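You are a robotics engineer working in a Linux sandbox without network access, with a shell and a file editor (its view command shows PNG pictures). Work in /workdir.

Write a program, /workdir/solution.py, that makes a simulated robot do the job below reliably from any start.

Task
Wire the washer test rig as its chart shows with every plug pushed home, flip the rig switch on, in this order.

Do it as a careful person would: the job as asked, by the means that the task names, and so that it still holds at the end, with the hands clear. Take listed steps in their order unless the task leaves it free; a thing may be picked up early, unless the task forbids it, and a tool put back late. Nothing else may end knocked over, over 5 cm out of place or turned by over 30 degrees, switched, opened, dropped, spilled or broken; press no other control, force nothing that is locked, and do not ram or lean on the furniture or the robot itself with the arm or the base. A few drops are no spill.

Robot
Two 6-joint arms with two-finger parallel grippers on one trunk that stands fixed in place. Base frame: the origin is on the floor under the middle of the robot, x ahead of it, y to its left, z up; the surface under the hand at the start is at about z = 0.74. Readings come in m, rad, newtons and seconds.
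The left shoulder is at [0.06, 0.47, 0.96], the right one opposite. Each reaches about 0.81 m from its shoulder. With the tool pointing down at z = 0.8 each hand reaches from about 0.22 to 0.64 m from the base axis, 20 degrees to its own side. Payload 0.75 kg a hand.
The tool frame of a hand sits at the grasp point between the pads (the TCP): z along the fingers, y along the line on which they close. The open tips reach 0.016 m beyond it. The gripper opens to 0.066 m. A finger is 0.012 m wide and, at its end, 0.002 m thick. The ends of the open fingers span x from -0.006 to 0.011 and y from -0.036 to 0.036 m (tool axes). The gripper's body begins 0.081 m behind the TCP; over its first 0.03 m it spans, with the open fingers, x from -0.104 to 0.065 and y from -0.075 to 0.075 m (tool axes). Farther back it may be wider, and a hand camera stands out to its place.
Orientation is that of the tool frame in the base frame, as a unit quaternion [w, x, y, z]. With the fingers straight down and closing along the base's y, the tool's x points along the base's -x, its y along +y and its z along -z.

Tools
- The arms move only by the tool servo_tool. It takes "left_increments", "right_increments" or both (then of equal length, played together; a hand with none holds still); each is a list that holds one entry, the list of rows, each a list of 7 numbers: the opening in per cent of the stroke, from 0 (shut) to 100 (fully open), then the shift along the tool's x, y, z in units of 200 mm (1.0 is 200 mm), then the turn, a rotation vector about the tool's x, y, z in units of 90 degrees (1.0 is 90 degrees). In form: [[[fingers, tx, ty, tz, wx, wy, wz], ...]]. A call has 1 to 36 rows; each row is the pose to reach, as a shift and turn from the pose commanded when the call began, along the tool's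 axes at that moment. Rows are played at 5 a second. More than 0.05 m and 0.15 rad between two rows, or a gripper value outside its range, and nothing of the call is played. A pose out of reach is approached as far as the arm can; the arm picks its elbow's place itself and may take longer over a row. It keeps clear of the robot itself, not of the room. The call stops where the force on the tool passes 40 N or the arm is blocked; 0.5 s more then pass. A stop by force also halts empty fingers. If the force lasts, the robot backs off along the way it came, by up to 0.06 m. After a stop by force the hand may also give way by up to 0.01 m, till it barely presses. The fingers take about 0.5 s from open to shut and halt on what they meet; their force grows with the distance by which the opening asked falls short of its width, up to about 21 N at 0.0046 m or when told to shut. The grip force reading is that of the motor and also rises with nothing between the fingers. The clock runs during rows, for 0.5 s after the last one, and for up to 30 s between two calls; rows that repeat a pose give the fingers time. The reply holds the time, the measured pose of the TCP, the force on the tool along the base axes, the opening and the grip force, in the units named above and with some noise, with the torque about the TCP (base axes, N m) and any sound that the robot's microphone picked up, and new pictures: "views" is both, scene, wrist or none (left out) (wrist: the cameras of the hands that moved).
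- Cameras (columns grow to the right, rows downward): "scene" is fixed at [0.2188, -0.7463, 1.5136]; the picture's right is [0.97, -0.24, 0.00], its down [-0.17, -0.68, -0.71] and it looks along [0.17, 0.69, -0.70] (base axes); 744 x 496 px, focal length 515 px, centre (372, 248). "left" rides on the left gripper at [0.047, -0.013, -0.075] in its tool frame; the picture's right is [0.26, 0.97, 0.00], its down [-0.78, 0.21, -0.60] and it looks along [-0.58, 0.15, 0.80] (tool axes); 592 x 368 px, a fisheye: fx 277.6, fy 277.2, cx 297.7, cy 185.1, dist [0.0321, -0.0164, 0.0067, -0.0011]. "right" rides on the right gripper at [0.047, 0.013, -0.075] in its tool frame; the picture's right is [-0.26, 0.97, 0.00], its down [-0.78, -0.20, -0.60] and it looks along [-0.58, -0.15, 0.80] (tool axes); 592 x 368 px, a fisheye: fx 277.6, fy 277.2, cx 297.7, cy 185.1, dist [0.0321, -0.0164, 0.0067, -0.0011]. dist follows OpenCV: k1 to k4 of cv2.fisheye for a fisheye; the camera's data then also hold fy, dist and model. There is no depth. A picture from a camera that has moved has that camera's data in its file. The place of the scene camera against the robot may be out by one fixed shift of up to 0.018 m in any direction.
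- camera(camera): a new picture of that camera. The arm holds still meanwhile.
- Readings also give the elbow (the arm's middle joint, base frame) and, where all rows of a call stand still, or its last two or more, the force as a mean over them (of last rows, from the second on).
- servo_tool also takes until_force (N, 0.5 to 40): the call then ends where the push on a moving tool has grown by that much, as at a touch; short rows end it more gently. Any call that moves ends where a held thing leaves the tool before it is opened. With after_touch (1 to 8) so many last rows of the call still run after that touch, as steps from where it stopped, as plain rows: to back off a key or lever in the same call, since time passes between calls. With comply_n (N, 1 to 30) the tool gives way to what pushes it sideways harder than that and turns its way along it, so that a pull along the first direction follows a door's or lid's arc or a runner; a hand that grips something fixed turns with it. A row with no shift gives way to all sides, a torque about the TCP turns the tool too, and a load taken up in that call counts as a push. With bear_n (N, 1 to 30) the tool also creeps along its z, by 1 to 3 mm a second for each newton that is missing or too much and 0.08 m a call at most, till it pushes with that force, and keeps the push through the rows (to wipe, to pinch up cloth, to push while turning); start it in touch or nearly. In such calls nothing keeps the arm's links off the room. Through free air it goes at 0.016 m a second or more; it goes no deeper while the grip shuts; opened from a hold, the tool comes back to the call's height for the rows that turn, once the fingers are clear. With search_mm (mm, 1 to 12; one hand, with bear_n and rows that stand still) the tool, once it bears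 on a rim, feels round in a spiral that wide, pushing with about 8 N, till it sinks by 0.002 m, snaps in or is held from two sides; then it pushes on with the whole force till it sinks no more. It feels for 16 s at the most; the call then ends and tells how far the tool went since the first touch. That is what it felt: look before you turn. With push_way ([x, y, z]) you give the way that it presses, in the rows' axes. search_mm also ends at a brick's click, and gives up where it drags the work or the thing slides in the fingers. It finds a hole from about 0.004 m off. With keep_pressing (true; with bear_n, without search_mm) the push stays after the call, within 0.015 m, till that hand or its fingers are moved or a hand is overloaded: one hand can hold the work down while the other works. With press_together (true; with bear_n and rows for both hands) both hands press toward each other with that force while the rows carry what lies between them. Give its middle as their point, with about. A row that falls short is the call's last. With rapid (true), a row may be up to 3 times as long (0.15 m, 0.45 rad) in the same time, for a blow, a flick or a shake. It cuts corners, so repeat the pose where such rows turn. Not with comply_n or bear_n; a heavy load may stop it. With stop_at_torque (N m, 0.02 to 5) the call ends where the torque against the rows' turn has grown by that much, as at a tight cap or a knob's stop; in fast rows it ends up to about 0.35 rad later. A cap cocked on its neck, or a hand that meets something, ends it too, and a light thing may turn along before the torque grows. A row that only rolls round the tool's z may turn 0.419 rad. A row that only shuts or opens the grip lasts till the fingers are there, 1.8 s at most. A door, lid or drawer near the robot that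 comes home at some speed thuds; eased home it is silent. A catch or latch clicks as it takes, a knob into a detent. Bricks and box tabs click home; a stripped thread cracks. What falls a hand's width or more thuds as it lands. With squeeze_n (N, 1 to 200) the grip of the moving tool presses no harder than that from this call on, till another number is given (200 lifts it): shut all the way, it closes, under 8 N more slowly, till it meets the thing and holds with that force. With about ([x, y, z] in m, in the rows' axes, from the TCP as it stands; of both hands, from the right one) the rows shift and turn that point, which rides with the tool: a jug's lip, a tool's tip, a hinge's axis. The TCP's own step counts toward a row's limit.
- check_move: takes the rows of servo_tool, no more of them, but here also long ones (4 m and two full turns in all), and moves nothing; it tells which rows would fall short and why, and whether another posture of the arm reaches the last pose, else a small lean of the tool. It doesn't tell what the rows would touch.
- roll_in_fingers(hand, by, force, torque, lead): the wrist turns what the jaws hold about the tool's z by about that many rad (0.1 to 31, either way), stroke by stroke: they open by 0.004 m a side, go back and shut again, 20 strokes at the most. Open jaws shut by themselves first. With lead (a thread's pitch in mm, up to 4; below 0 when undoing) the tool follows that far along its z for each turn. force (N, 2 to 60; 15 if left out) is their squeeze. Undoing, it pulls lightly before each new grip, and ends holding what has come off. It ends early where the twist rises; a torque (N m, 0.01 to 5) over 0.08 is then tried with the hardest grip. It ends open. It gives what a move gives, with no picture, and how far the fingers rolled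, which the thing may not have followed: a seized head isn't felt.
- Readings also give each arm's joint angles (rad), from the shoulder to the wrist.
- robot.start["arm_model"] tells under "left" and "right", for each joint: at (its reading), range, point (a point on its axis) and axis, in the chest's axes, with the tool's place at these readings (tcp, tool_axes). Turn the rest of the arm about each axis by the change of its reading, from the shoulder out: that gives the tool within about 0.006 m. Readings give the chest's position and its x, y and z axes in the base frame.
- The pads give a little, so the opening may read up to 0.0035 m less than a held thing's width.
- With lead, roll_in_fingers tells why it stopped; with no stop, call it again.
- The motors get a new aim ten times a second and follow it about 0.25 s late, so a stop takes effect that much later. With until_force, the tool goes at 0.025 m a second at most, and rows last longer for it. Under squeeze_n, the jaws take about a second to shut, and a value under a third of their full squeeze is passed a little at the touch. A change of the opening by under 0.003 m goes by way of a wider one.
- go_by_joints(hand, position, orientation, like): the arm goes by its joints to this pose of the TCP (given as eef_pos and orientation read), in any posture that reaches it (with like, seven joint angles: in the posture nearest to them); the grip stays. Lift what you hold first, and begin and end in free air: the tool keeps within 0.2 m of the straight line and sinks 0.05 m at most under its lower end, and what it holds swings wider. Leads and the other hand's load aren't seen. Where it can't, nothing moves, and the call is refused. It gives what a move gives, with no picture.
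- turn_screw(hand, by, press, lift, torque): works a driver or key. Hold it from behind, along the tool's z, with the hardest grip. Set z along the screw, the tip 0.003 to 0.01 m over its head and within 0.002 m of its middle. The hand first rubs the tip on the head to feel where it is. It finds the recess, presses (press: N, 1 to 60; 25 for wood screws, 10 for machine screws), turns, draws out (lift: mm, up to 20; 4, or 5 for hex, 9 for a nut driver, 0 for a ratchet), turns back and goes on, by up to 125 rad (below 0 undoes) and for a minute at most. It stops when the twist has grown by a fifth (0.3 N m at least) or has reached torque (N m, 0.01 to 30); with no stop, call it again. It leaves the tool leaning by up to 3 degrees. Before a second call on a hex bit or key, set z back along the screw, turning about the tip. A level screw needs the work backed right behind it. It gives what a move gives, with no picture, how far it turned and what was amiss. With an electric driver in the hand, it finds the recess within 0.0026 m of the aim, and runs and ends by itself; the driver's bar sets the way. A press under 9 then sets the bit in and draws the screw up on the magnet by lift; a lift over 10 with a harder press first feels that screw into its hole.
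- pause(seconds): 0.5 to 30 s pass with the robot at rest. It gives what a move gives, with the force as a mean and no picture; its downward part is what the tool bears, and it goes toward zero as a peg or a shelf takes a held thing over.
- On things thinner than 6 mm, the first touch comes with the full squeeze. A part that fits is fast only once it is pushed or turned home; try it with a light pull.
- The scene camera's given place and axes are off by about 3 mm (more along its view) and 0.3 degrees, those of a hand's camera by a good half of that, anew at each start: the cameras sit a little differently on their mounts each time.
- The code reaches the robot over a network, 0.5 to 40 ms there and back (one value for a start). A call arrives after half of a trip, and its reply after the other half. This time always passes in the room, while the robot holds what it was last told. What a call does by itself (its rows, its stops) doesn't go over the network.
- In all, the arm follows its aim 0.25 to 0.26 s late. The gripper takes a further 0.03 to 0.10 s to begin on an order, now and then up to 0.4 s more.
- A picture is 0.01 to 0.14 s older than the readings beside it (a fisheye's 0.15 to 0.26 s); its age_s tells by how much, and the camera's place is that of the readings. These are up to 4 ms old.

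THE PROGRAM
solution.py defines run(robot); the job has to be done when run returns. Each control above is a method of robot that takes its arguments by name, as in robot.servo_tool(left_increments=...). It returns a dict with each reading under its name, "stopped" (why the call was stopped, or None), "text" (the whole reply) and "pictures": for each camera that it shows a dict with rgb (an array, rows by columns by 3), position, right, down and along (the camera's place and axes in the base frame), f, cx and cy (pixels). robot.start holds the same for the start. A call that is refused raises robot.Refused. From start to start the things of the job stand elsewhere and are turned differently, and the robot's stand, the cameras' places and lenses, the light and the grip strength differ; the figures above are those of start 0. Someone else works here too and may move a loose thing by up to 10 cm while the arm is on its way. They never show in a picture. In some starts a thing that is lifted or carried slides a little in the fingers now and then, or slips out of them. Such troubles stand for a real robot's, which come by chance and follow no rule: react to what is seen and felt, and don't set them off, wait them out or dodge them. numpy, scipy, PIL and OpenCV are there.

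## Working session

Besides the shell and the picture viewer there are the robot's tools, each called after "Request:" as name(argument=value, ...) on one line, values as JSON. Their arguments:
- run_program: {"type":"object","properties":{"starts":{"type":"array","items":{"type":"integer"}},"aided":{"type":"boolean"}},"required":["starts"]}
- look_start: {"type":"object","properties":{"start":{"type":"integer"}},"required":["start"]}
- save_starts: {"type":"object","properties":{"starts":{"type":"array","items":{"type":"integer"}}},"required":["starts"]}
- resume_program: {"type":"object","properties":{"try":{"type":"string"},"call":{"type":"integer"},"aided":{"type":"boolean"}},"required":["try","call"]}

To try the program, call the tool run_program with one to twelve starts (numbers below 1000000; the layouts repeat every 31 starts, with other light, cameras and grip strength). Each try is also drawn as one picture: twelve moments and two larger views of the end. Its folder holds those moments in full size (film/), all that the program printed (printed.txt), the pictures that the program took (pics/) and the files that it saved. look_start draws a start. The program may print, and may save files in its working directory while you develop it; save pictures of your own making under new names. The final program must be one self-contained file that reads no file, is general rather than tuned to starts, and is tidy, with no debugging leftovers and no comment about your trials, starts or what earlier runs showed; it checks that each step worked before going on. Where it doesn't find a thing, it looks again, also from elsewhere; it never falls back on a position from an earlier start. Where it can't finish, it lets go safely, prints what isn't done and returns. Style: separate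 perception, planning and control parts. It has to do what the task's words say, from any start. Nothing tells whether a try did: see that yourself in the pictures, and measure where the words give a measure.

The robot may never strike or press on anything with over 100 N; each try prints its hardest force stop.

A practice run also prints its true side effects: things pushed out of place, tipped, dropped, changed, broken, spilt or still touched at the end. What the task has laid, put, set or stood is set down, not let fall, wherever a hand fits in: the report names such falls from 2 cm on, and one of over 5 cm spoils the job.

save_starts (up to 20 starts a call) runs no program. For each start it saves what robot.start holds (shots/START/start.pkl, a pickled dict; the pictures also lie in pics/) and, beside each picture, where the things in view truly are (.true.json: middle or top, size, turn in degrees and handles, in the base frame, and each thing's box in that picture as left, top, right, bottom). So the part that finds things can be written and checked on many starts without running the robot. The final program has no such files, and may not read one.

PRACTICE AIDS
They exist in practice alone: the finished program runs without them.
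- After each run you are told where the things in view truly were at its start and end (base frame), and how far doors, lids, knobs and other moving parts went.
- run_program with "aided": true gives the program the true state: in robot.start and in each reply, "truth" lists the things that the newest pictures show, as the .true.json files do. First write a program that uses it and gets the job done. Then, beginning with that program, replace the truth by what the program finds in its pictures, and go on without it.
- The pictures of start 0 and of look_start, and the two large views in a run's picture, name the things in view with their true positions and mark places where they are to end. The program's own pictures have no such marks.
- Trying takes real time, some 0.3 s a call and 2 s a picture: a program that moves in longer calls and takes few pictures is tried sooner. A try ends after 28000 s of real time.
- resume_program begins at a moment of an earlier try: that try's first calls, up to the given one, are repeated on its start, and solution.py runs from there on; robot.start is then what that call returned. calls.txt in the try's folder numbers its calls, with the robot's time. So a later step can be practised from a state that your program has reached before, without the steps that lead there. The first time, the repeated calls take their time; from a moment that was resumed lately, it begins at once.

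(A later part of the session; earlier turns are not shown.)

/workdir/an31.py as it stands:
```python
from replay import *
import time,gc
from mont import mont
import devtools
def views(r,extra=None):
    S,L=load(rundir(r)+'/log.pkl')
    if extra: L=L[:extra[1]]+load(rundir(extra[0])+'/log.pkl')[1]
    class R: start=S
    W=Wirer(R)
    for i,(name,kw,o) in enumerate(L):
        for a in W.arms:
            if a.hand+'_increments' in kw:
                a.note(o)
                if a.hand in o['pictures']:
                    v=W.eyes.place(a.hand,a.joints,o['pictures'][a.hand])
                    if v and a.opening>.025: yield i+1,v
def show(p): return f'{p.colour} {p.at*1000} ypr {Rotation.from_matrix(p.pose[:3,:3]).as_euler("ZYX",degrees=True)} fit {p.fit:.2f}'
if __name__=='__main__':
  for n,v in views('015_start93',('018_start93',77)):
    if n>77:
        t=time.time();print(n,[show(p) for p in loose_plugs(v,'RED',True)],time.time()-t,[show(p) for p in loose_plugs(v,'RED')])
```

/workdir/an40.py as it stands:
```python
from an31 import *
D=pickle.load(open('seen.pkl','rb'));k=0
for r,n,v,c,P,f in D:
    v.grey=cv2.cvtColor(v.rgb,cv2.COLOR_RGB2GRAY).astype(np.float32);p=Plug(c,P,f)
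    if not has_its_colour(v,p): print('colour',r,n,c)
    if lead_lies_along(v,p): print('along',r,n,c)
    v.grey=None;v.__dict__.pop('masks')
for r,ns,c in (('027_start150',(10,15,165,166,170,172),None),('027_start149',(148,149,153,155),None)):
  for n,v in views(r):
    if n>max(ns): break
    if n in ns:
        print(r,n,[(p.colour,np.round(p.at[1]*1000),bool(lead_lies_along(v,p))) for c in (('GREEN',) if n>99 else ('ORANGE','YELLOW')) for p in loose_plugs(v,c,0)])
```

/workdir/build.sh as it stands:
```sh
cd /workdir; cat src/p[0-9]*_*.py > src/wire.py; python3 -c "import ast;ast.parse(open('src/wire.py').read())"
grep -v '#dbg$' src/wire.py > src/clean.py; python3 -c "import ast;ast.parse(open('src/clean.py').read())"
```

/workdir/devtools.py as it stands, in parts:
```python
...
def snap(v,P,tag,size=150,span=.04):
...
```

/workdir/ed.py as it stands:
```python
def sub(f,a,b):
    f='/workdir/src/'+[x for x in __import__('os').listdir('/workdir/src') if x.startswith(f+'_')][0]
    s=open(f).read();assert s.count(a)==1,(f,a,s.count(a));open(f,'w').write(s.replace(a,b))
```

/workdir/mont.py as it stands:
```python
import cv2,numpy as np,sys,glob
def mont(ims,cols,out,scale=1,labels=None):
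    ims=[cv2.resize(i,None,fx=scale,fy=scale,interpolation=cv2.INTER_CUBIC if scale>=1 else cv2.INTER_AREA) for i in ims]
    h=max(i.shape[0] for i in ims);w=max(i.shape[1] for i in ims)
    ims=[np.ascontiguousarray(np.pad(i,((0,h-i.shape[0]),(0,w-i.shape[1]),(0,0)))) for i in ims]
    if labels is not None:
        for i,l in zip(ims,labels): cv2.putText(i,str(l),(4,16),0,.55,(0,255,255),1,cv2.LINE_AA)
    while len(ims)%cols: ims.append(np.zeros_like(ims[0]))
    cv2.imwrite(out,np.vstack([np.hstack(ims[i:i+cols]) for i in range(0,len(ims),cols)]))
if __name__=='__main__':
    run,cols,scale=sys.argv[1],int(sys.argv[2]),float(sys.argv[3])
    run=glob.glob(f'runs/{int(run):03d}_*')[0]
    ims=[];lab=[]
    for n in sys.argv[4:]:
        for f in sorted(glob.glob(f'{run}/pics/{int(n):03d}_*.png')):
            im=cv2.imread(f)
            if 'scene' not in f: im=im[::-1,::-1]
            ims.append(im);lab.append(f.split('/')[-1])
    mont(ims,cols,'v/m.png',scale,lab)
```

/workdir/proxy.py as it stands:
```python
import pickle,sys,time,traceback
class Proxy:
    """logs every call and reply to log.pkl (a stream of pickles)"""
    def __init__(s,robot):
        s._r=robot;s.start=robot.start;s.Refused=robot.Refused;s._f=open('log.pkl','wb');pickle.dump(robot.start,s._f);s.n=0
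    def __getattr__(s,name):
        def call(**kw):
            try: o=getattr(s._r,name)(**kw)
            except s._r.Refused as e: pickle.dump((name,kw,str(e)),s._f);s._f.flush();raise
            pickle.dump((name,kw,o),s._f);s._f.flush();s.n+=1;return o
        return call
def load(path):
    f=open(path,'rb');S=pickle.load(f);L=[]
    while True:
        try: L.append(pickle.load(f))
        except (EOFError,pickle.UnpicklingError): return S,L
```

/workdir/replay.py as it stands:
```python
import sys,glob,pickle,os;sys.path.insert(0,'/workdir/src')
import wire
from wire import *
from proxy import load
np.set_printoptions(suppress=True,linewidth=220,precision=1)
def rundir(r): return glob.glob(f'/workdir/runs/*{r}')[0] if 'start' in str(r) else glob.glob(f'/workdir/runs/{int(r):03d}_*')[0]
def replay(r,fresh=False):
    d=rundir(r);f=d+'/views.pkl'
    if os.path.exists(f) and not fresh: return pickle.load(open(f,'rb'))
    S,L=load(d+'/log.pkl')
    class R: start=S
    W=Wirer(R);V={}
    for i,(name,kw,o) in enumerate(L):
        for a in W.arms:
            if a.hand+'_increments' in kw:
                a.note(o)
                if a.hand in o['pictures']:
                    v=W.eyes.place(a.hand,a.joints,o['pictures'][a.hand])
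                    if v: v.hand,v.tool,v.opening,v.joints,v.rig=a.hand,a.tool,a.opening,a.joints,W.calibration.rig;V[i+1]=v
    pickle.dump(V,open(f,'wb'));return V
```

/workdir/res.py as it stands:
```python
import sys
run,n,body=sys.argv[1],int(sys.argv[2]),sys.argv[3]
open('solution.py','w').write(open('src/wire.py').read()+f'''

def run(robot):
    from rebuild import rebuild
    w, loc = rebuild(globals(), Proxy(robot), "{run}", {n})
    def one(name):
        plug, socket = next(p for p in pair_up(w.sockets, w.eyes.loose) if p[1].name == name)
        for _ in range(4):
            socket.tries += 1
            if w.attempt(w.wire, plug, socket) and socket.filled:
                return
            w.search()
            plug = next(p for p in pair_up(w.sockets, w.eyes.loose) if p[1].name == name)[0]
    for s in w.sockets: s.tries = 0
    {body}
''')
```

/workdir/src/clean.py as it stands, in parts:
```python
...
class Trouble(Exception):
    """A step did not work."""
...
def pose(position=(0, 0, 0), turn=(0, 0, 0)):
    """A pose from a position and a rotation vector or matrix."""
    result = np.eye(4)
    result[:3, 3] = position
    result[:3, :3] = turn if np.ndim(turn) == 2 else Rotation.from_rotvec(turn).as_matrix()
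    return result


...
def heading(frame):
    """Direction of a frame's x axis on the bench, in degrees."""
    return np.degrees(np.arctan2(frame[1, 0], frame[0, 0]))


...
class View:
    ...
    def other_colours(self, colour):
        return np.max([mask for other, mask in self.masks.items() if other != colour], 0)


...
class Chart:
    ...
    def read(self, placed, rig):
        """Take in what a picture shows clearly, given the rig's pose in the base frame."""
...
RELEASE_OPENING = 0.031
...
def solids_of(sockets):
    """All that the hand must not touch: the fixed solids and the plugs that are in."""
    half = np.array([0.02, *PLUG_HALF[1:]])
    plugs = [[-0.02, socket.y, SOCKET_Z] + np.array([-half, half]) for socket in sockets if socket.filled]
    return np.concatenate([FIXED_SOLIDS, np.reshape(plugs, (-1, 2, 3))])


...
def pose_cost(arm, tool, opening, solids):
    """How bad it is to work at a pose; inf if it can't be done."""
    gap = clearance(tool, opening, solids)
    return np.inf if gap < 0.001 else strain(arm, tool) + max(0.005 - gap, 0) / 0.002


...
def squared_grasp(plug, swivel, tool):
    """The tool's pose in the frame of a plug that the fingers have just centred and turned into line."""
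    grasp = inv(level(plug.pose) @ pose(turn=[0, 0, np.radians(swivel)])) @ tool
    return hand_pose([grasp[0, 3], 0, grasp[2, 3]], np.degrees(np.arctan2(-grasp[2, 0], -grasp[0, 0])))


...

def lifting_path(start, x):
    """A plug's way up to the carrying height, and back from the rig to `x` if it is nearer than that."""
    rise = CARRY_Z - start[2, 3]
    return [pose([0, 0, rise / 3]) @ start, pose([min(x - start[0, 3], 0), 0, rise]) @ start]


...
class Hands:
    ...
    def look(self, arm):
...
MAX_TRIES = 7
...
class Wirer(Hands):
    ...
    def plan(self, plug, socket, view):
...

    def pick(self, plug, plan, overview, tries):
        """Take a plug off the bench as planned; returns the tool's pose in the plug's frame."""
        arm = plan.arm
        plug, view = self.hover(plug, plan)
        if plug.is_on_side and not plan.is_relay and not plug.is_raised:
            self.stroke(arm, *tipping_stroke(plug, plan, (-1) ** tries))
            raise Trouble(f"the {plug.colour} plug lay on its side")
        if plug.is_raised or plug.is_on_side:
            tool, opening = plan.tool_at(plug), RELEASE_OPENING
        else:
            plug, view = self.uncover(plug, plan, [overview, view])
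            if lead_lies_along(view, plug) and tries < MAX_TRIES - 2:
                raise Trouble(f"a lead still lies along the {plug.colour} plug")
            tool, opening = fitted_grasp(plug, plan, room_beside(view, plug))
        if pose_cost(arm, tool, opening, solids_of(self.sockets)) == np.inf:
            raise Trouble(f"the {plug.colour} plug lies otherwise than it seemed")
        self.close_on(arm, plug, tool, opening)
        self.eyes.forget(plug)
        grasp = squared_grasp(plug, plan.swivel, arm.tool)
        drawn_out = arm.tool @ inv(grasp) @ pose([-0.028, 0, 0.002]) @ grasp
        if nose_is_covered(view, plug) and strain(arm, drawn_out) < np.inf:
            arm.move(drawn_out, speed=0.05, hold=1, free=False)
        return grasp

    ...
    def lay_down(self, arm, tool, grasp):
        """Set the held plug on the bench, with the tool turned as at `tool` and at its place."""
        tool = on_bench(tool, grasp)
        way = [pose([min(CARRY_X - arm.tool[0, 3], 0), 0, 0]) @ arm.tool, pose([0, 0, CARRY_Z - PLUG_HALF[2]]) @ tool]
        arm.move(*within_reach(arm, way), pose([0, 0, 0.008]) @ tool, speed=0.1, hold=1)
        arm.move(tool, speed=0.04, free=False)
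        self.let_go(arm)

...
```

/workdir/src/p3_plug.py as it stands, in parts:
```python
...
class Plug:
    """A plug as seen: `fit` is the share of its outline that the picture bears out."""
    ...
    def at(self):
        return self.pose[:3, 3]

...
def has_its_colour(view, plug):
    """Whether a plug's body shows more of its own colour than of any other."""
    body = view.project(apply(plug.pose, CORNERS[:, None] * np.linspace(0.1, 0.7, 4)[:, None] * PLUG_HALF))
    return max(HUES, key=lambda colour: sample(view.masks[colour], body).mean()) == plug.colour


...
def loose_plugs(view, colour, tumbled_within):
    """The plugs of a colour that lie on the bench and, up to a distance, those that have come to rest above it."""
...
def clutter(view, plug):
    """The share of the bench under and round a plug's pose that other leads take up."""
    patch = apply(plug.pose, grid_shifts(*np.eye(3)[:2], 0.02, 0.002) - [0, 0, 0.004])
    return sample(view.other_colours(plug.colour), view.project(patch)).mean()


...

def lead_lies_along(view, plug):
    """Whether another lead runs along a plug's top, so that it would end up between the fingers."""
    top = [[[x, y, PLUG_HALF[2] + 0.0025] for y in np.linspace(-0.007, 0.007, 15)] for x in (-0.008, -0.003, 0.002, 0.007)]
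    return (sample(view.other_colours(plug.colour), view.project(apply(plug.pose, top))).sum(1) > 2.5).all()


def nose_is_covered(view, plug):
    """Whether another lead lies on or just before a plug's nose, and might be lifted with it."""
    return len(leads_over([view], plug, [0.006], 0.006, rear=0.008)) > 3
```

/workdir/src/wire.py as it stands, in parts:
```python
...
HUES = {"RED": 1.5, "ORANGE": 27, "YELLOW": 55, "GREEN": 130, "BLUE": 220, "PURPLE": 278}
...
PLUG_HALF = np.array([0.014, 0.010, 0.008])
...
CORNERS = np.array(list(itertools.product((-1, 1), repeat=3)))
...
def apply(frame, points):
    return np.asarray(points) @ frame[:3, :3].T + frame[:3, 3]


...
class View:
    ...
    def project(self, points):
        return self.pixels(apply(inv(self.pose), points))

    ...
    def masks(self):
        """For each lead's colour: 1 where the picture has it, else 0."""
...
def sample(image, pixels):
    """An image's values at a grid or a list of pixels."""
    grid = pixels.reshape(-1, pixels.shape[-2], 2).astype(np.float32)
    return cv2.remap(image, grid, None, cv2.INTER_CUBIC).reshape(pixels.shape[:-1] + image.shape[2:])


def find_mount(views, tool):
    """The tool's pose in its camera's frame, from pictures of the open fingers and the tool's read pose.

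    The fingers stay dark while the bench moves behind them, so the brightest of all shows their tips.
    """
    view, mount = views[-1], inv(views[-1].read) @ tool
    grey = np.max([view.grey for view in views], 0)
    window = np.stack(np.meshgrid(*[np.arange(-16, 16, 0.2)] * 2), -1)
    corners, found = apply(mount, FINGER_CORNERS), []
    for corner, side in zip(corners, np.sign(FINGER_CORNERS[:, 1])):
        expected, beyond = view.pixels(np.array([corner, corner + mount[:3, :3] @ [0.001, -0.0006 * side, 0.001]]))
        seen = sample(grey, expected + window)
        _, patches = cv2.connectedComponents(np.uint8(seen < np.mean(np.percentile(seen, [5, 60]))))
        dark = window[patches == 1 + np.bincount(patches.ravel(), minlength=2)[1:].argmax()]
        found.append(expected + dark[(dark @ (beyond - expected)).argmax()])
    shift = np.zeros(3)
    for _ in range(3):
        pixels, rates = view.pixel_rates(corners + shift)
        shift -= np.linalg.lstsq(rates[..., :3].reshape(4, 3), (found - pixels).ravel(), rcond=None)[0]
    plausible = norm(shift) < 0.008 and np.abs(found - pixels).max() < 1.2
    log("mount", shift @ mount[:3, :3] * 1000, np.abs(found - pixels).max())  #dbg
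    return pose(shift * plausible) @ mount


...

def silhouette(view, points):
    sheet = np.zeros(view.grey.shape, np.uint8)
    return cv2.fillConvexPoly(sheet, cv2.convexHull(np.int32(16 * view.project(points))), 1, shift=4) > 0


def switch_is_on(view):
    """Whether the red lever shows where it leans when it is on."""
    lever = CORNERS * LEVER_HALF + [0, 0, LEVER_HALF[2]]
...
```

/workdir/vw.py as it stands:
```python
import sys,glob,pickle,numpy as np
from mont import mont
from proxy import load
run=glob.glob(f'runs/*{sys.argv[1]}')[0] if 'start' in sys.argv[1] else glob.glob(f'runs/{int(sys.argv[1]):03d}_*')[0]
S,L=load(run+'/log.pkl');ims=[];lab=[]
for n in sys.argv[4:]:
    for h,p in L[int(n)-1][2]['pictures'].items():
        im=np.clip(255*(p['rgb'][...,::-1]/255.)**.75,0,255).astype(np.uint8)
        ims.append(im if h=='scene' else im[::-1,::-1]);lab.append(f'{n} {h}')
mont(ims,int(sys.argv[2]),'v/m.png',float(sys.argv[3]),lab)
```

```bash
cd /workdir; python3 - <<'E'
from ed import sub
sub('p4','''def silhouette(view, points):
    sheet = np.zeros(view.grey.shape, np.uint8)
    return cv2.fillConvexPoly(sheet, cv2.convexHull(np.int32(16 * view.project(points))), 1, shift=4) > 0


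''','')
sub('p2','''def find_mount(views, tool):''','''def silhouette(view, points):
    """The pixels that a convex solid with these corners covers."""
    sheet = np.zeros(view.grey.shape, np.uint8)
    return cv2.fillConvexPoly(sheet, cv2.convexHull(np.int32(16 * view.project(points))), 1, shift=4) > 0


def find_mount(views, tool):''')
sub('p3','''    body = view.project(apply(plug.pose, CORNERS[:, None] * np.linspace(0.1, 0.7, 4)[:, None] * PLUG_HALF))
    return max(HUES, key=lambda colour: sample(view.masks[colour], body).mean()) == plug.colour''','''    body = silhouette(view, apply(plug.pose, CORNERS * (PLUG_HALF - 0.001)))
    return max(HUES, key=lambda colour: view.masks[colour][body].sum()) == plug.colour''')
E
sh build.sh; cat > an42.py <<'E'
from an31 import *
D=pickle.load(open('seen.pkl','rb'));ims=[];lab=[]
pal={c:cv2.cvtColor(np.float32([[[h,1,1]]]),cv2.COLOR_HSV2BGR)[0,0]*255 for c,h in HUES.items()}
def add(v,p,t):
    c=v.project(p.at).astype(int);x,y=np.clip(c,[60,60],[592-60,368-60])
    m=np.zeros(v.rgb.shape,np.uint8)
    for k in HUES: m[v.masks[k]>0]=pal[k]
    for im in (v.rgb[...,::-1],m):
        ims.append(cv2.resize(np.ascontiguousarray(im[y-60:y+60,x-60:x+60][::-1,::-1]),None,fx=2.5,fy=2.5,interpolation=cv2.INTER_NEAREST));lab.append(t)
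for r,n,v,c,P,f in D:
    if (r,n) in (('020_start104',132),('020_start104',133),('020_start101',105),('020_start101',106)):
        v.grey=cv2.cvtColor(v.rgb,cv2.COLOR_RGB2GRAY).astype(np.float32);add(v,Plug(c,P,f),f'{r[-3:]} {n}')
for n,v in views('027_start150'):
    if n>172: break
    if n in (15,166,170,172):
        for p in loose_plugs(v,'YELLOW' if n==15 else 'GREEN',0): add(v,p,f'150 {n}')
mont(ims,4,'v/m.png',1,lab)
E
python3 an42.py
```

```text
(no output)
```

View /workdir/v/m.png

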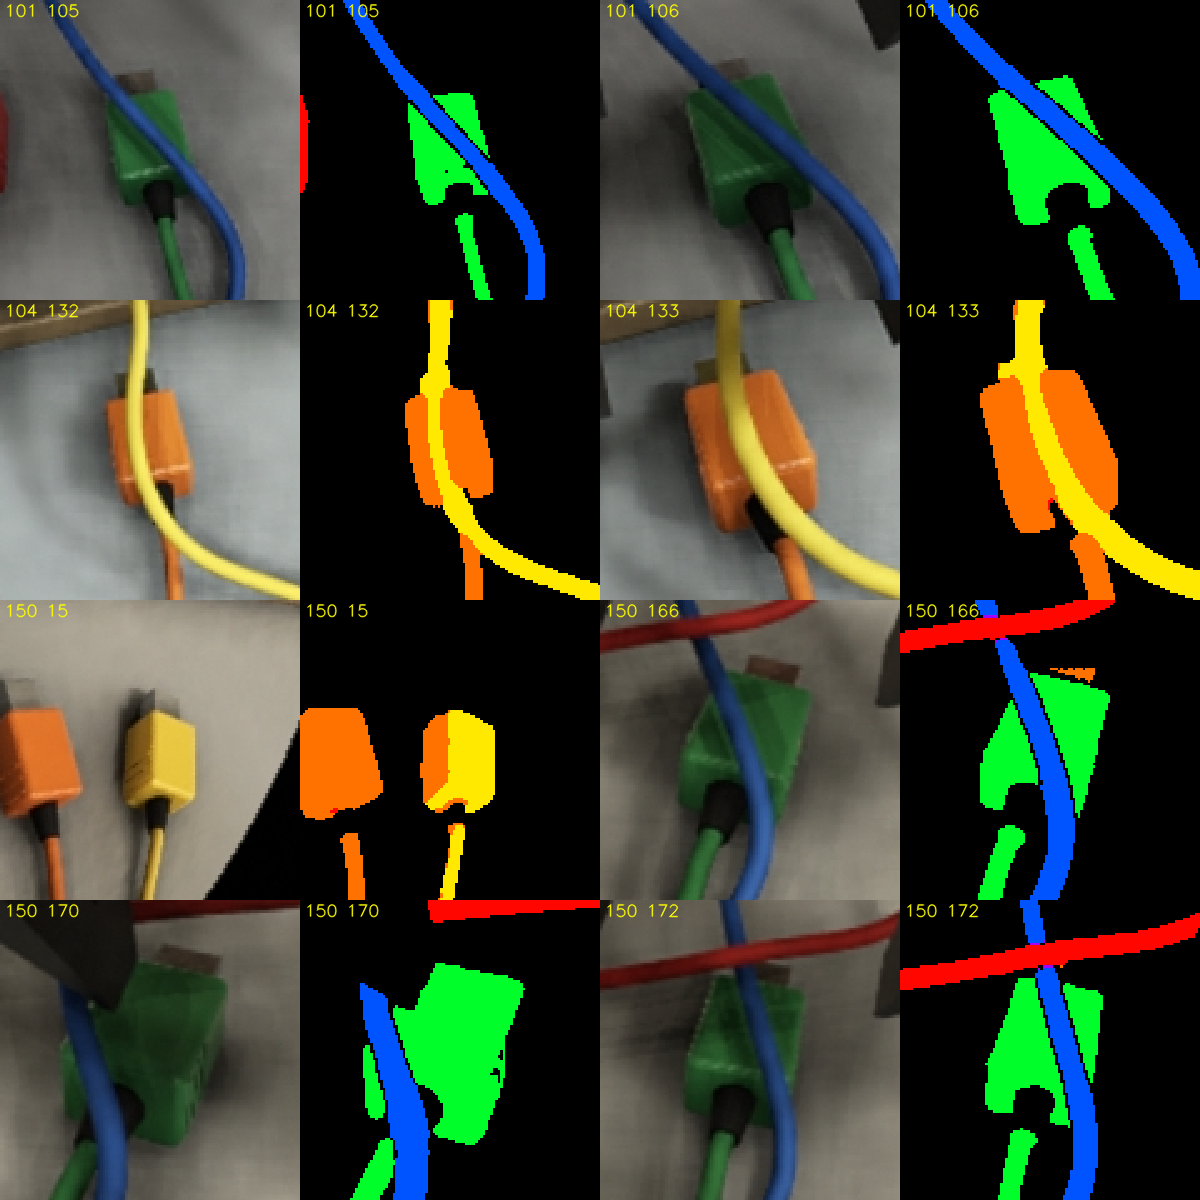

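```bash
cd /workdir; python3 an40.py | tail -12; python3 res.py 027_start150 164 'one("D")'; cat summ.py; cat rebuild.py
```

```text
along 020_start104 132 ORANGE
along 020_start104 133 ORANGE
027_start150 10 [('ORANGE', np.float64(-95.0), False), ('ORANGE', np.float64(-383.0), False), ('YELLOW', np.float64(-324.0), False), ('YELLOW', np.float64(-148.0), False)]
027_start150 15 [('ORANGE', np.float64(-95.0), False), ('YELLOW', np.float64(-148.0), False)]
027_start150 165 [('GREEN', np.float64(359.0), False), ('GREEN', np.float64(77.0), False)]
027_start150 166 [('GREEN', np.float64(77.0), False)]
027_start150 170 [('GREEN', np.float64(94.0), False)]
027_start150 172 [('GREEN', np.float64(94.0), True)]
027_start149 148 [('GREEN', np.float64(76.0), False)]
027_start149 149 [('GREEN', np.float64(76.0), False)]
027_start149 153 [('GREEN', np.float64(111.0), False)]
027_start149 155 [('GREEN', np.float64(109.0), False)]
import sys,glob,re,numpy as np
for d in sorted(sum([glob.glob(f'runs/{int(a):03d}_*') for a in sys.argv[1:]],[])):
    L=open(d+'/log.txt').read().splitlines();print('==',d,L[-1][:15])
    cur='';mx=0;near=0;snaps=0
    for i,l in enumerate(L):
        b=l[15:].strip();w=b.split()
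        if not w: continue
        n=[float(x) for x in re.findall(r'-?\d+\.?\d*',b)]
        if w[0]=='wire': cur=' '.join(b.split('[')[0].split()[1:])
        show=False
        if w[0] in('TROUBLE','STOPPED','REFUSED','stroke','drawn') or w[0]=='TEXT' and 'click' not in b: show=True
        if w[0]=='mount': show=n[3]>.8
        if w[0]=='chart': show=n[1]<6
        if w[0]=='plan': show=n[0]>4.5 or n[-1]<40
        if w[0]=='seen': show=n[4]<.78
        if w[0]=='held': show=n[0]<.62 or abs(n[1])>3.5 or abs(n[2])>1 or abs(n[3])>3.5 or abs(n[5])>100
        if w[0]=='feed': show=n[0]<4
        if w[0]=='down': show=np.linalg.norm(n[:3])>3
        if w[0]=='push':
            mx=max(mx,np.linalg.norm(n[3:6]));snaps+=b.endswith('True')
            show=not b.endswith('True') and 'push' not in L[i+1]
        if w[0] in('seated','inspect'): show=n[0]<.7 or n[1]<-1.8
        if w[0]=='near': near+=1
        if w[0]=='switch': show=.15<n[0]<.85
        if show: print(l[:4],cur,'|',b[:130])
    print('  max push %.0f near %d snaps %d'%(mx,near,snaps))
"""dev: run an earlier try's own code on its logged replies up to call n, and hand its state to the present code."""
import sys,types,pickle,os
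from proxy import load
def rebuild(G,robot,run,n):
    d='/workdir/runs/'+run;S,L=load(d+'/log.pkl');L=L[:n]
    old=types.ModuleType('old');sys.modules['old']=old
    exec(open(d+'/solution.py').read(),old.__dict__)
    old.log=old.snap=lambda *a,**k:None;old.Proxy=lambda r:r
    class Stop(BaseException): pass
    class Fake:
        start=S;Refused=robot.Refused;i=0
        def servo_tool(s,**kw):
            if s.i==n: raise Stop
            s.i+=1;return L[s.i-1][2]
    loc={}
    try: old.run(Fake())
    except Stop:
        tb=sys.exc_info()[2]
        while tb: loc[tb.tb_frame.f_code.co_name]=dict(tb.tb_frame.f_locals);tb=tb.tb_next
    w=loc['run']['wirer']
    for o in [w,w.eyes,w.calibration,*w.arms,*w.sockets,*w.eyes.marks,*w.calibration.chains.values(),*sum(w.eyes.loose.values(),[])]: o.__class__=G[type(o).__name__]
    for a in w.arms: a.robot=robot
    w.calibration.sightings=[s[:2]+(getattr(s[2],"read",s[2]),)+s[3:] for s in w.calibration.sightings]
    return w,loc
```

Request:
resume_program(try="027_start150", call=164)

```text
start 150: the program ran to its end; ended at 431 s after 29 calls; force stops 1, the hardest at 40 N; side effects: none; picture: runs/029_start150/film.png
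truly, at the start (base frame, m): blue lead middle [0.322, 0.326, 0.743]; blue plug middle [0.465, 0.138, 0.748], turned -85.0 degrees; blue plug middle [0.431, 0.537, 0.748], turned -85.0 degrees; green lead middle [0.293, 0.324, 0.744]; green plug middle [0.388, 0.166, 0.748], turned -98.0 degrees; green plug middle [0.395, 0.456, 0.748], turned -97.0 degrees; red lead middle [0.37, 0.383, 0.743]; red plug middle [0.395, 0.286, 0.748], turned -116.0 degrees; red plug middle [0.475, 0.449, 0.748], turned -116.0 degrees; yellow lead middle [0.361, -0.118, 0.745]; yellow plug middle [0.443, -0.048, 0.748], turned -107.0 degrees; yellow plug middle [0.414, -0.221, 0.748], turned -104.0 degrees; orange lead middle [0.355, -0.149, 0.745]; orange plug middle [0.441, 0.006, 0.748], turned -82.0 degrees; orange plug middle [0.462, -0.281, 0.748], turned -81.0 degrees; purple lead middle [0.347, -0.128, 0.743]
truly, at the end (base frame, m): blue lead middle [0.451, 0.259, 0.769]; blue plug middle [0.52, 0.203, 0.785], turned -72.0 degrees; blue plug middle [0.526, 0.495, 0.786], turned -89.0 degrees; green lead middle [0.395, 0.223, 0.753]; green plug middle [0.525, 0.079, 0.786], turned -94.0 degrees; green plug middle [0.447, 0.399, 0.748], turned -70.0 degrees; red lead middle [0.436, 0.231, 0.762]; red plug middle [0.526, 0.165, 0.787], turned -89.0 degrees; red plug middle [0.452, 0.354, 0.748], turned -66.0 degrees; yellow lead middle [0.451, -0.053, 0.763]; yellow plug middle [0.526, -0.01, 0.786], turned -90.0 degrees; yellow plug middle [0.525, -0.095, 0.786], turned -89.0 degrees; orange lead middle [0.423, -0.074, 0.761]; orange plug middle [0.526, -0.195, 0.786], turned -90.0 degrees; orange plug middle [0.401, 0.013, 0.75], turned -136.0 degrees; purple lead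 middle [0.418, -0.075, 0.756]
Setback: the fingers didn't get hold of the ORANGE plug.
```

```bash
cd /workdir; cat runs/029_start150/log.txt | cut -c1-200; ls runs/029_start150; ls runs/029_start150/pics | head -30
```

```text
   0    0   58 wire GREEN D [-123.7   77.4    7.1] -13.4
   1  386   72   seen [-123.3   76.7    7.5] -10.4 fit 0.859 up 0.999 marks 11
   1  386   72   plan left 0.053 25 0 0 [-14. -22.  46.]
   2  388   75   seen [-123.8   76.5    8.5] -11.2 fit 0.937 up 0.999 marks 6
   2  388   75   liked [ 12. -16.]
   5  393   79   stroke [-132.2   90.4   19.6] [-124.    68.6   19.6] [-0.6 -0.9 -0.7] [-4.9  6.7  1.9]
   6  394   83   seen [-117.8   74.6    8.5] -7.9 fit 0.793 up 0.999 marks 5
   6  394   83   stroke moved the plug
   8  399   88   seen [-117.1   74.8    7.9] -7.3 fit 0.855 up 1.000 marks 5
   8  399   88   room [19.  1.]
   9  400   89    near [ 0.7  0.8 -0.1]
  10  402   91   down [-0.  -0.2  1.1] [-6.1  5.3  5.6]
  11  403   94   shut 18.8
  11  403   94   drawn out
  13  408  106   held 0.751 [  3.5   0.1   0.6   4.3 -12.3  15.1] marks 8
  14  409  110    near [ 0.5  1.3 -1.6]
  16  412  116    near [-0.6 -0.  -0.5]
  17  413  121    feed [ 3.7 -1.4 -1.8] [-20.8  19.    3.8]
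  18  414  123    feed [ 5.7 -1.3 -1.7] [-22.1  20.4   4.1]
  19  416  126    push [ 7.2 -1.2 -1.6] [-26.7  21.4   5.2] True False
  20  417  128 STOPPED stopped in row 3 (left hand): the force on the tool passed its limit at 40 N (the readings are from after the stop); the commanded pose is now the mea
  20  417  128    push [ 7.7 -0.6 -1.8] [-2.9  2.9  3.3] False False
  22  421  140   held 0.717 [  0.3  -0.1   0.3   1.8 -39.6  -1.1] marks 6
  23  422  143    near [-0.7  0.2  0.5]
  24  424  147    feed [ 5.9 -1.4 -0.6] [-18.4  15.8   3.8]
  25  425  149    push [ 7.8 -0.9  0.3] [-22.6  17.2   5.1] True False
  26  426  152    push [10.8 -0.8  0.2] [-19.4  12.9   4.7] True True
  29  431  161   seated D 0.867 [ -0.7   1.2  -0.3  -1.5  -4.8 -64.2]
calls.txt
crops.jpg
film
film.png
log.pkl
log.txt
pics
printed.txt
solution.py
202_left.json
202_left.png
203_left.json
203_left.png
205_left.json
205_left.png
209_left.json
209_left.png
211_left.json
211_left.png
216_left.json
216_left.png
226_left.json
226_left.png
233_left.json
233_left.png
```

```bash
cd /workdir; python3 vw.py 029_start150 2 1.2 2 6 8 13 22 29
```

```text
(no output)
```

View /workdir/v/m.png

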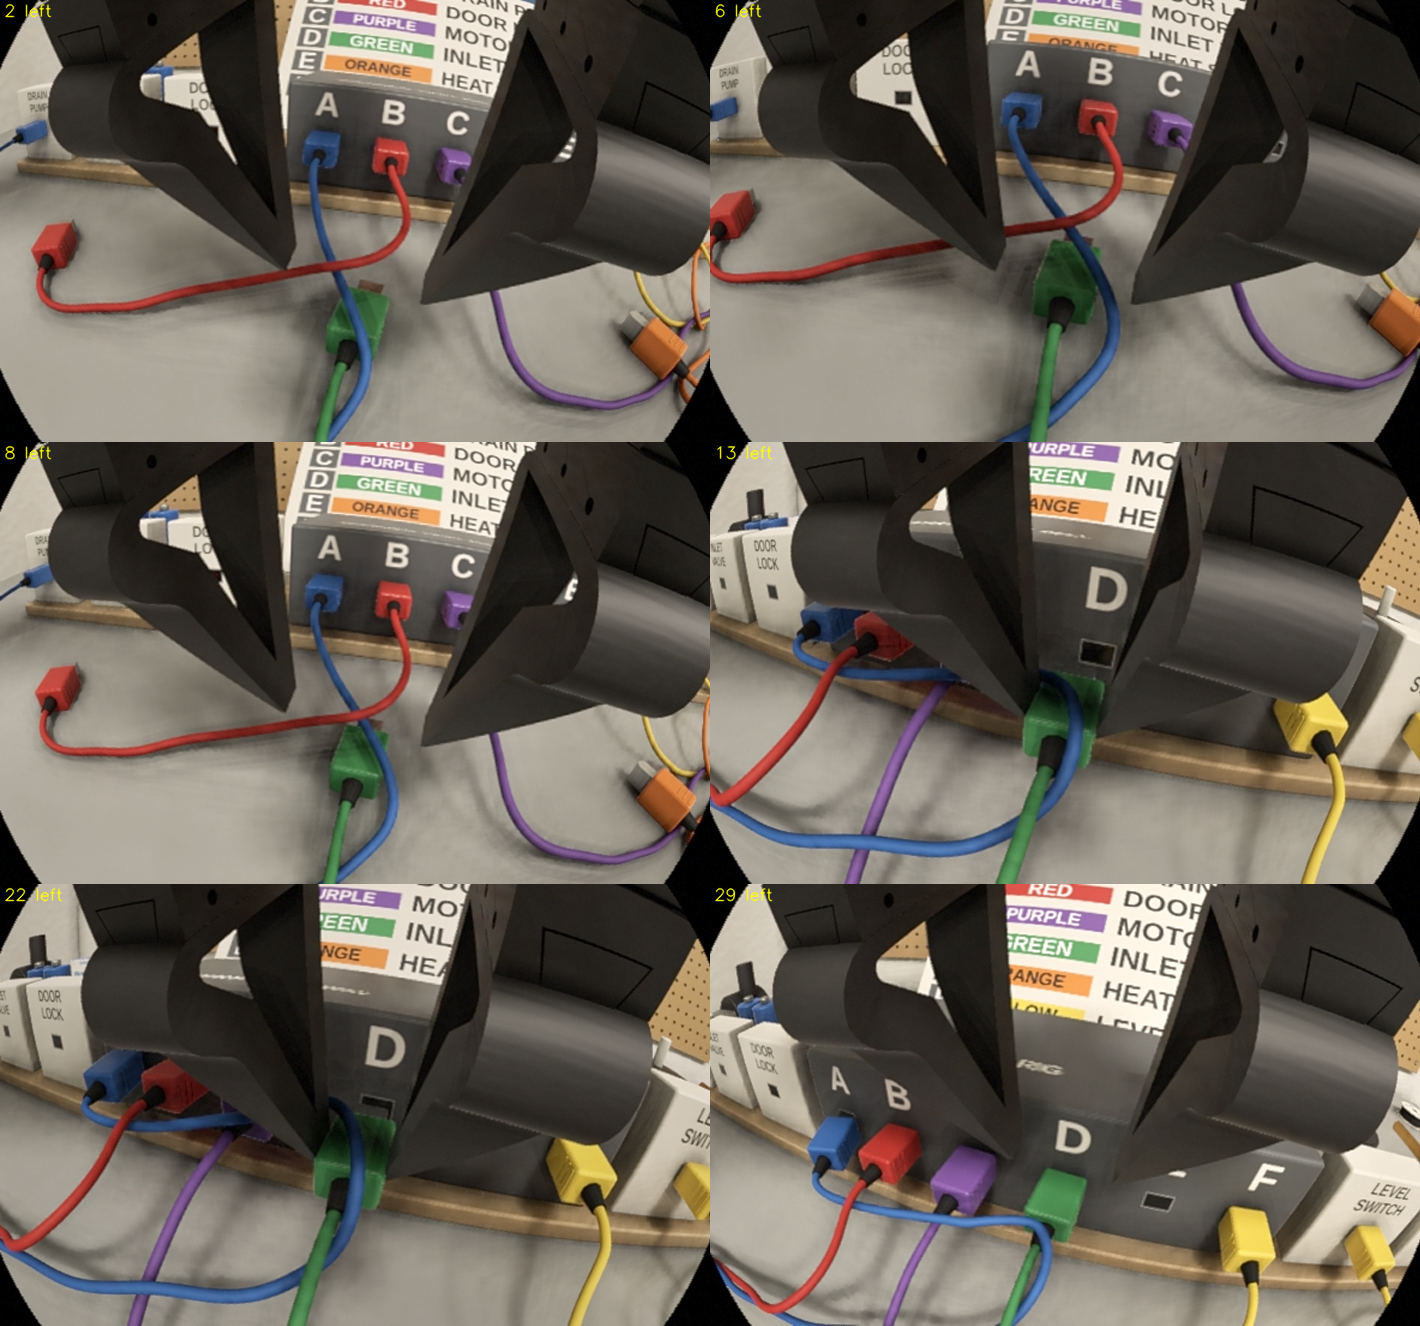

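```bash
cd /workdir; python3 res.py 027_start150 164 'one("D"); w.sockets[0].tries=0; w.attempt(w.secure, w.sockets[0], w.look_at(w.sockets[0].home[:3, 3], 0.05, tilt=24))'; grep -n "wire \|TROUBLE\|order" runs/027_start150/log.txt | cut -c1-120 | awk 'NR%1==0' | grep -v order | head -50
```

```text
5:  13   46   92 wire BLUE A [-74.8  39.3   7.2] 6.2
20:  27   72  128 wire ORANGE HEAT SENSOR [ -96.6 -147.8    7.6] -16.3
37:  44  106  174 wire YELLOW F [ -96.1 -147.7    7.6] -17.2
52:  57  128  206 wire YELLOW LEVEL SWITCH [-130.7 -320.7    7.3] -1.9
67:  70  152  250 wire ORANGE E [ -45.7 -391.3    8.1] -41.3
76:  81  181  292 wire ORANGE E [-164.5 -138.5   14.9] 18.2
84:  91  217  324 TROUBLE the fingers didn't get hold of the ORANGE plug
86:  91  217  324 wire PURPLE MOTOR [ -71.3 -424.8    8.1] -28.3
101: 105  240  349 wire BLUE DRAIN PUMP [-109.1  436.3    7.1] 6.3
116: 119  263  373 wire RED B [-144.7  188.4    7.4] -25.5
134: 136  290  401 wire ORANGE E [-160.4 -143.2    8. ] 24.1
144: 149  324  444 wire PURPLE C [-59.6 -25.7   7. ] -23.5
159: 164  354  472 wire GREEN D [-123.7   77.4    7.1] -13.4
203: 215  435  630 TROUBLE there is no plug in D
205: 217  443  639 wire RED DOOR LOCK [-58.5 264.1   7. ] 26.8
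219: 229  464  659 wire GREEN INLET VALVE [-78.6 290.1   7.2] 15.4
234: 242  484  680 wire ORANGE E [-133.6  -91.2    7.6] 22.7
239: 247  498  692 TROUBLE the ORANGE plug lay on its side
241: 247  498  692 wire GREEN D [-17.1   9.8   9.6] 5.2
246: 250  506  701 TROUBLE the GREEN plug lies otherwise than it seemed
248: 250  506  701 wire ORANGE E [-132.7  -88.4    8.8] 21.7
253: 256  518  711 TROUBLE the ORANGE plug lay on its side
255: 256  518  711 wire GREEN D [-30.7   0.6  15.1] 6.8
275: 275  552  762 wire ORANGE E [-132.4  -83.6    9.7] 25.1
286: 289  577  793 wire ORANGE E [-126.9  -83.2   10. ] 18.3
291: 295  589  803 TROUBLE the ORANGE plug lay on its side
301: 301  601  815 TROUBLE there is no plug in A
308: 305  614  823 wire BLUE A [-40.5 111.4   7.9] 20.7
```

Request:
resume_program(try="027_start150", call=164)

```text
start 150: the program ran to its end; ended at 455 s after 41 calls; force stops 1, the hardest at 40 N; side effects: none; picture: runs/030_start150/film.png
truly, at the start (base frame, m): blue lead middle [0.322, 0.326, 0.743]; blue plug middle [0.465, 0.138, 0.748], turned -85.0 degrees; blue plug middle [0.431, 0.537, 0.748], turned -85.0 degrees; green lead middle [0.293, 0.324, 0.744]; green plug middle [0.388, 0.166, 0.748], turned -98.0 degrees; green plug middle [0.395, 0.456, 0.748], turned -97.0 degrees; red lead middle [0.37, 0.383, 0.743]; red plug middle [0.395, 0.286, 0.748], turned -116.0 degrees; red plug middle [0.475, 0.449, 0.748], turned -116.0 degrees; yellow lead middle [0.361, -0.118, 0.745]; yellow plug middle [0.443, -0.048, 0.748], turned -107.0 degrees; yellow plug middle [0.414, -0.221, 0.748], turned -104.0 degrees; orange lead middle [0.355, -0.149, 0.745]; orange plug middle [0.441, 0.006, 0.748], turned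 -82.0 degrees; orange plug middle [0.462, -0.281, 0.748], turned -81.0 degrees; purple lead middle [0.347, -0.128, 0.743]
truly, at the end (base frame, m): blue lead middle [0.411, 0.292, 0.756]; blue plug middle [0.51, 0.19, 0.754], turned -178.0 degrees; blue plug middle [0.526, 0.495, 0.786], turned -90.0 degrees; green lead middle [0.389, 0.217, 0.757]; green plug middle [0.525, 0.078, 0.786], turned -90.0 degrees; green plug middle [0.409, 0.433, 0.748], turned -36.0 degrees; red lead middle [0.442, 0.195, 0.768]; red plug middle [0.526, 0.166, 0.785], turned -91.0 degrees; red plug middle [0.441, 0.311, 0.748], turned -57.0 degrees; yellow lead middle [0.451, -0.053, 0.763]; yellow plug middle [0.526, -0.01, 0.786], turned -90.0 degrees; yellow plug middle [0.525, -0.095, 0.786], turned -89.0 degrees; orange lead middle [0.423, -0.074, 0.761]; orange plug middle [0.526, -0.195, 0.786], turned -90.0 degrees; orange plug middle [0.401, 0.013, 0.75], turned -100.0 degrees; purple lead middle [0.418, -0.076, 0.756]
Setback: the fingers didn't get hold of the ORANGE plug.
Setback: the hand was held back.
Setback: there is no plug in A.
```

```bash
cd /workdir; cp -r src src_v5; python3 - <<'E'
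from ed import sub
import re
s=open('src/p3_plug.py').read()
a=s.index('def lead_lies_along');b=s.index('def nose_is_covered')
s=s[:a]+'''def lead_lies_along(view, plug):
    """Whether another lead runs along the top of a plug."""
    rows = [[[x, y, PLUG_HALF[2] + 0.002] for y in np.linspace(-0.01, 0.01, 21)] for x in np.linspace(-0.01, 0.005, 4)]
    widths = sample(view.other_colours(plug.colour), view.project(apply(plug.pose, rows))).sum(1)
    log("  along", widths)  #dbg
    return ((widths > 2) & (widths < 13)).all()


'''+s[b:]
open('src/p3_plug.py','w').write(s)
sub('p7','''            if lead_lies_along(view, plug) and tries < MAX_TRIES - 2:
                raise Trouble(f"a lead still lies along the {plug.colour} plug")
''','')
sub('p7','''        grasp = squared_grasp(plug, plan.swivel, arm.tool)
''','''        grasp = squared_grasp(plug, plan.swivel, arm.tool)
        if clutter(view, plug) > 0.02 and tries < MAX_TRIES - 1:
            self.shed_lead(plan, plug.colour, grasp)
''')
sub('p7','''    def pick(self, plug, plan, overview, tries):''','''    def shed_lead(self, plan, colour, grasp):
        """If another lead has got between the fingers, put the plug back so that the lead lies across it."""
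        arm = plan.arm
        view = self.look(arm)
        held = Plug(colour, arm.tool @ inv(grasp))
        snap(view, held.pose, "shed?")  #dbg
        if lead_lies_along(view, held):
            self.lay_down(arm, crossing_pose(held, plan, grasp, solids_of(self.sockets)), grasp)
            raise Trouble(f"another lead got between the fingers with the {colour} plug")

    def pick(self, plug, plan, overview, tries):''')
sub('p5','''def lifting_path(start, x):''','''def crossing_pose(plug, plan, grasp, solids):
    """The tool's pose that turns and shifts a held plug toward its goal, from under a lead that lies along it."""
    side = 1 if plan.goal[1, 3] > plug.at[1] else -1
    for shift, turn in ((0.03, 35), (0.03, 18), (0.015, 0)):
        yaw = np.radians(np.clip(heading(plug.pose) + side * turn, -60, 60))
        tool = pose(plug.at + [0, side * shift, 0], [0, 0, yaw]) @ grasp
        if pose_cost(plan.arm, tool, RELEASE_OPENING, solids) < 2:
            return tool
    return plug.pose @ grasp


def lifting_path(start, x):''')
E
sh build.sh; awk 'length>120' src/clean.py; python3 res.py 027_start150 164 'one("D")'
```

```text
(no output)
```

Request:
resume_program(try="027_start150", call=164)

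```text
start 150: the program ran to its end; ended at 467 s after 51 calls; force stops 0; side effects: none; picture: runs/031_start150/film.png
truly, at the start (base frame, m): blue lead middle [0.322, 0.326, 0.743]; blue plug middle [0.465, 0.138, 0.748], turned -85.0 degrees; blue plug middle [0.431, 0.537, 0.748], turned -85.0 degrees; green lead middle [0.293, 0.324, 0.744]; green plug middle [0.388, 0.166, 0.748], turned -98.0 degrees; green plug middle [0.395, 0.456, 0.748], turned -97.0 degrees; red lead middle [0.37, 0.383, 0.743]; red plug middle [0.395, 0.286, 0.748], turned -116.0 degrees; red plug middle [0.475, 0.449, 0.748], turned -116.0 degrees; yellow lead middle [0.361, -0.118, 0.745]; yellow plug middle [0.443, -0.048, 0.748], turned -107.0 degrees; yellow plug middle [0.414, -0.221, 0.748], turned -104.0 degrees; orange lead middle [0.355, -0.149, 0.745]; orange plug middle [0.441, 0.006, 0.748], turned -82.0 degrees; orange plug middle [0.462, -0.281, 0.748], turned -81.0 degrees; purple lead middle [0.347, -0.128, 0.743]
truly, at the end (base frame, m): blue lead middle [0.453, 0.258, 0.769]; blue plug middle [0.485, 0.173, 0.756], turned 14.0 degrees; blue plug middle [0.526, 0.495, 0.786], turned -90.0 degrees; green lead middle [0.397, 0.222, 0.753]; green plug middle [0.526, 0.079, 0.786], turned -94.0 degrees; green plug middle [0.432, 0.421, 0.748], turned -51.0 degrees; red lead middle [0.444, 0.182, 0.762]; red plug middle [0.526, 0.165, 0.786], turned -89.0 degrees; red plug middle [0.446, 0.288, 0.748], turned -67.0 degrees; yellow lead middle [0.451, -0.053, 0.763]; yellow plug middle [0.526, -0.01, 0.786], turned -90.0 degrees; yellow plug middle [0.525, -0.095, 0.786], turned -89.0 degrees; orange lead middle [0.423, -0.074,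 0.761]; orange plug middle [0.401, 0.013, 0.75], turned -133.0 degrees; purple lead middle [0.418, -0.076, 0.756]; purple plug middle [0.526, 0.122, 0.785], turned -89.0 degrees
Setback: the fingers didn't get hold of the ORANGE plug.
Setback: another lead got between the fingers with the GREEN plug.
```

```bash
cd /workdir; cat runs/031_start150/log.txt | cut -c1-200; python3 vw.py 031_start150 3 0.9 $(python3 -c "
from proxy import load
S,L=load('runs/031_start150/log.pkl');print(*[i+1 for i,l in enumerate(L) if l[2]['pictures']][2:])")
```

```text
   0    0   55 wire GREEN D [-123.7   77.4    7.1] -13.4
   1  386   68   seen [-123.3   76.7    7.5] -10.4 fit 0.859 up 0.999 marks 11
   1  386   68   plan left 0.053 25 0 0 [-14. -22.  46.]
   2  388   71   seen [-123.8   76.5    8.5] -11.2 fit 0.937 up 0.999 marks 6
   2  388   71   liked [ 12. -16.]
   5  393   75   stroke [-132.2   90.4   19.6] [-124.    68.6   19.6] [-0.4 -0.8 -0.4] [-4.9  6.7  1.9]
   6  394   78   seen [-117.1   74.7    8.2] -8.6 fit 0.833 up 1.000 marks 5
   6  394   78   stroke moved the plug
   8  398   82   seen [-116.6   74.6    7.8] -8.6 fit 0.808 up 1.000 marks 5
   8  398   82   room [19.  1.]
   9  400   84    near [-0.1  0.5 -0.1]
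  10  401   86   down [ 0.3 -1.   0.7] [-6.2  5.3  5.7]
  11  402   90   shut 19.1
  12  403   92   along [4.2 3.1 4.2 4. ]
  17  413  117 TROUBLE another lead got between the fingers with the GREEN plug
  17  413  117 wire GREEN D [-113.6   46.6    8.5] -30.7
  19  418  122   seen [-113.2   46.8    7.3] -31.3 fit 0.947 up 1.000 marks 7
  19  418  122   plan left 0.213 20 0 0 [-14. -22.  46.]
  20  421  125   seen [-113.3   46.4    7.9] -30.2 fit 0.929 up 0.999 marks 6
  20  421  125   liked [-20.    0.7]
  23  426  130   stroke [-108.    39.8   18.6] [-118.7   58.3   18.6] [ 1.5 -2.   1.1] [ 7.8 -7.5 -5. ]
  24  427  134   seen [-122.3   66.4    8.1] -14.8 fit 0.877 up 0.999 marks 7
  24  427  134   stroke moved the plug
  26  430  141   seen [-120.5   67.     7.6] -14.8 fit 0.911 up 0.999 marks 5
  26  430  141   room [19.  1.]
  27  432  142    near [-3.7  2.2 -1. ]
  29  435  145    near [-0.2 -0.4  0.6]
  30  436  146   down [-0.4 -0.8 -0.6] [-6.2  5.1  4.6]
  31  438  150   shut 19.1
  32  438  152   along [0.  0.  1.1 2.1]
  32  438  152   drawn out
  34  443  167   held 0.900 [ 1.7  0.9  0.1  1.9 -8.6 -3.9] marks 6
  35  445  173 TEXT heard: pop
  35  445  173    near [ -3.7 -17.6   6.9]
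  37  448  181    near [-0.5 -0.3 -0.1]
  38  449  186    feed [ 1.3 -1.5 -2.6] [-25.4  20.4   6.4]
  39  450  189    feed [ 1.7 -1.7 -3.1] [-29.2  22.6   7.9]
  40  452  195   held 0.833 [  0.5  -0.6   0.2  -0.7 -45.9   7.2] marks 8
  41  453  200    near [ 1.2 -1.2  3. ]
  43  456  209    near [-0.7  0.2 -0.7]
  44  457  213    feed [ 5.5 -1.2 -1.3] [-16.9  13.8   2.2]
  45  458  216    push [ 8.5 -0.4 -0.2] [-24.2  17.8   3.1] True False
  46  460  218    push [ 9.  -0.4 -0.5] [-16.9   8.7   5.1] True False
  47  461  221    push [11.6 -0.6 -0.4] [-22.   13.1   3.1] True False
  48  462  224    push [12.7 -0.4 -0.3] [-23.6  13.8   2.4] True True
  51  467  239   seated D 0.925 [ -0.2   1.1  -0.3   4.4   5.  -54.9]
```

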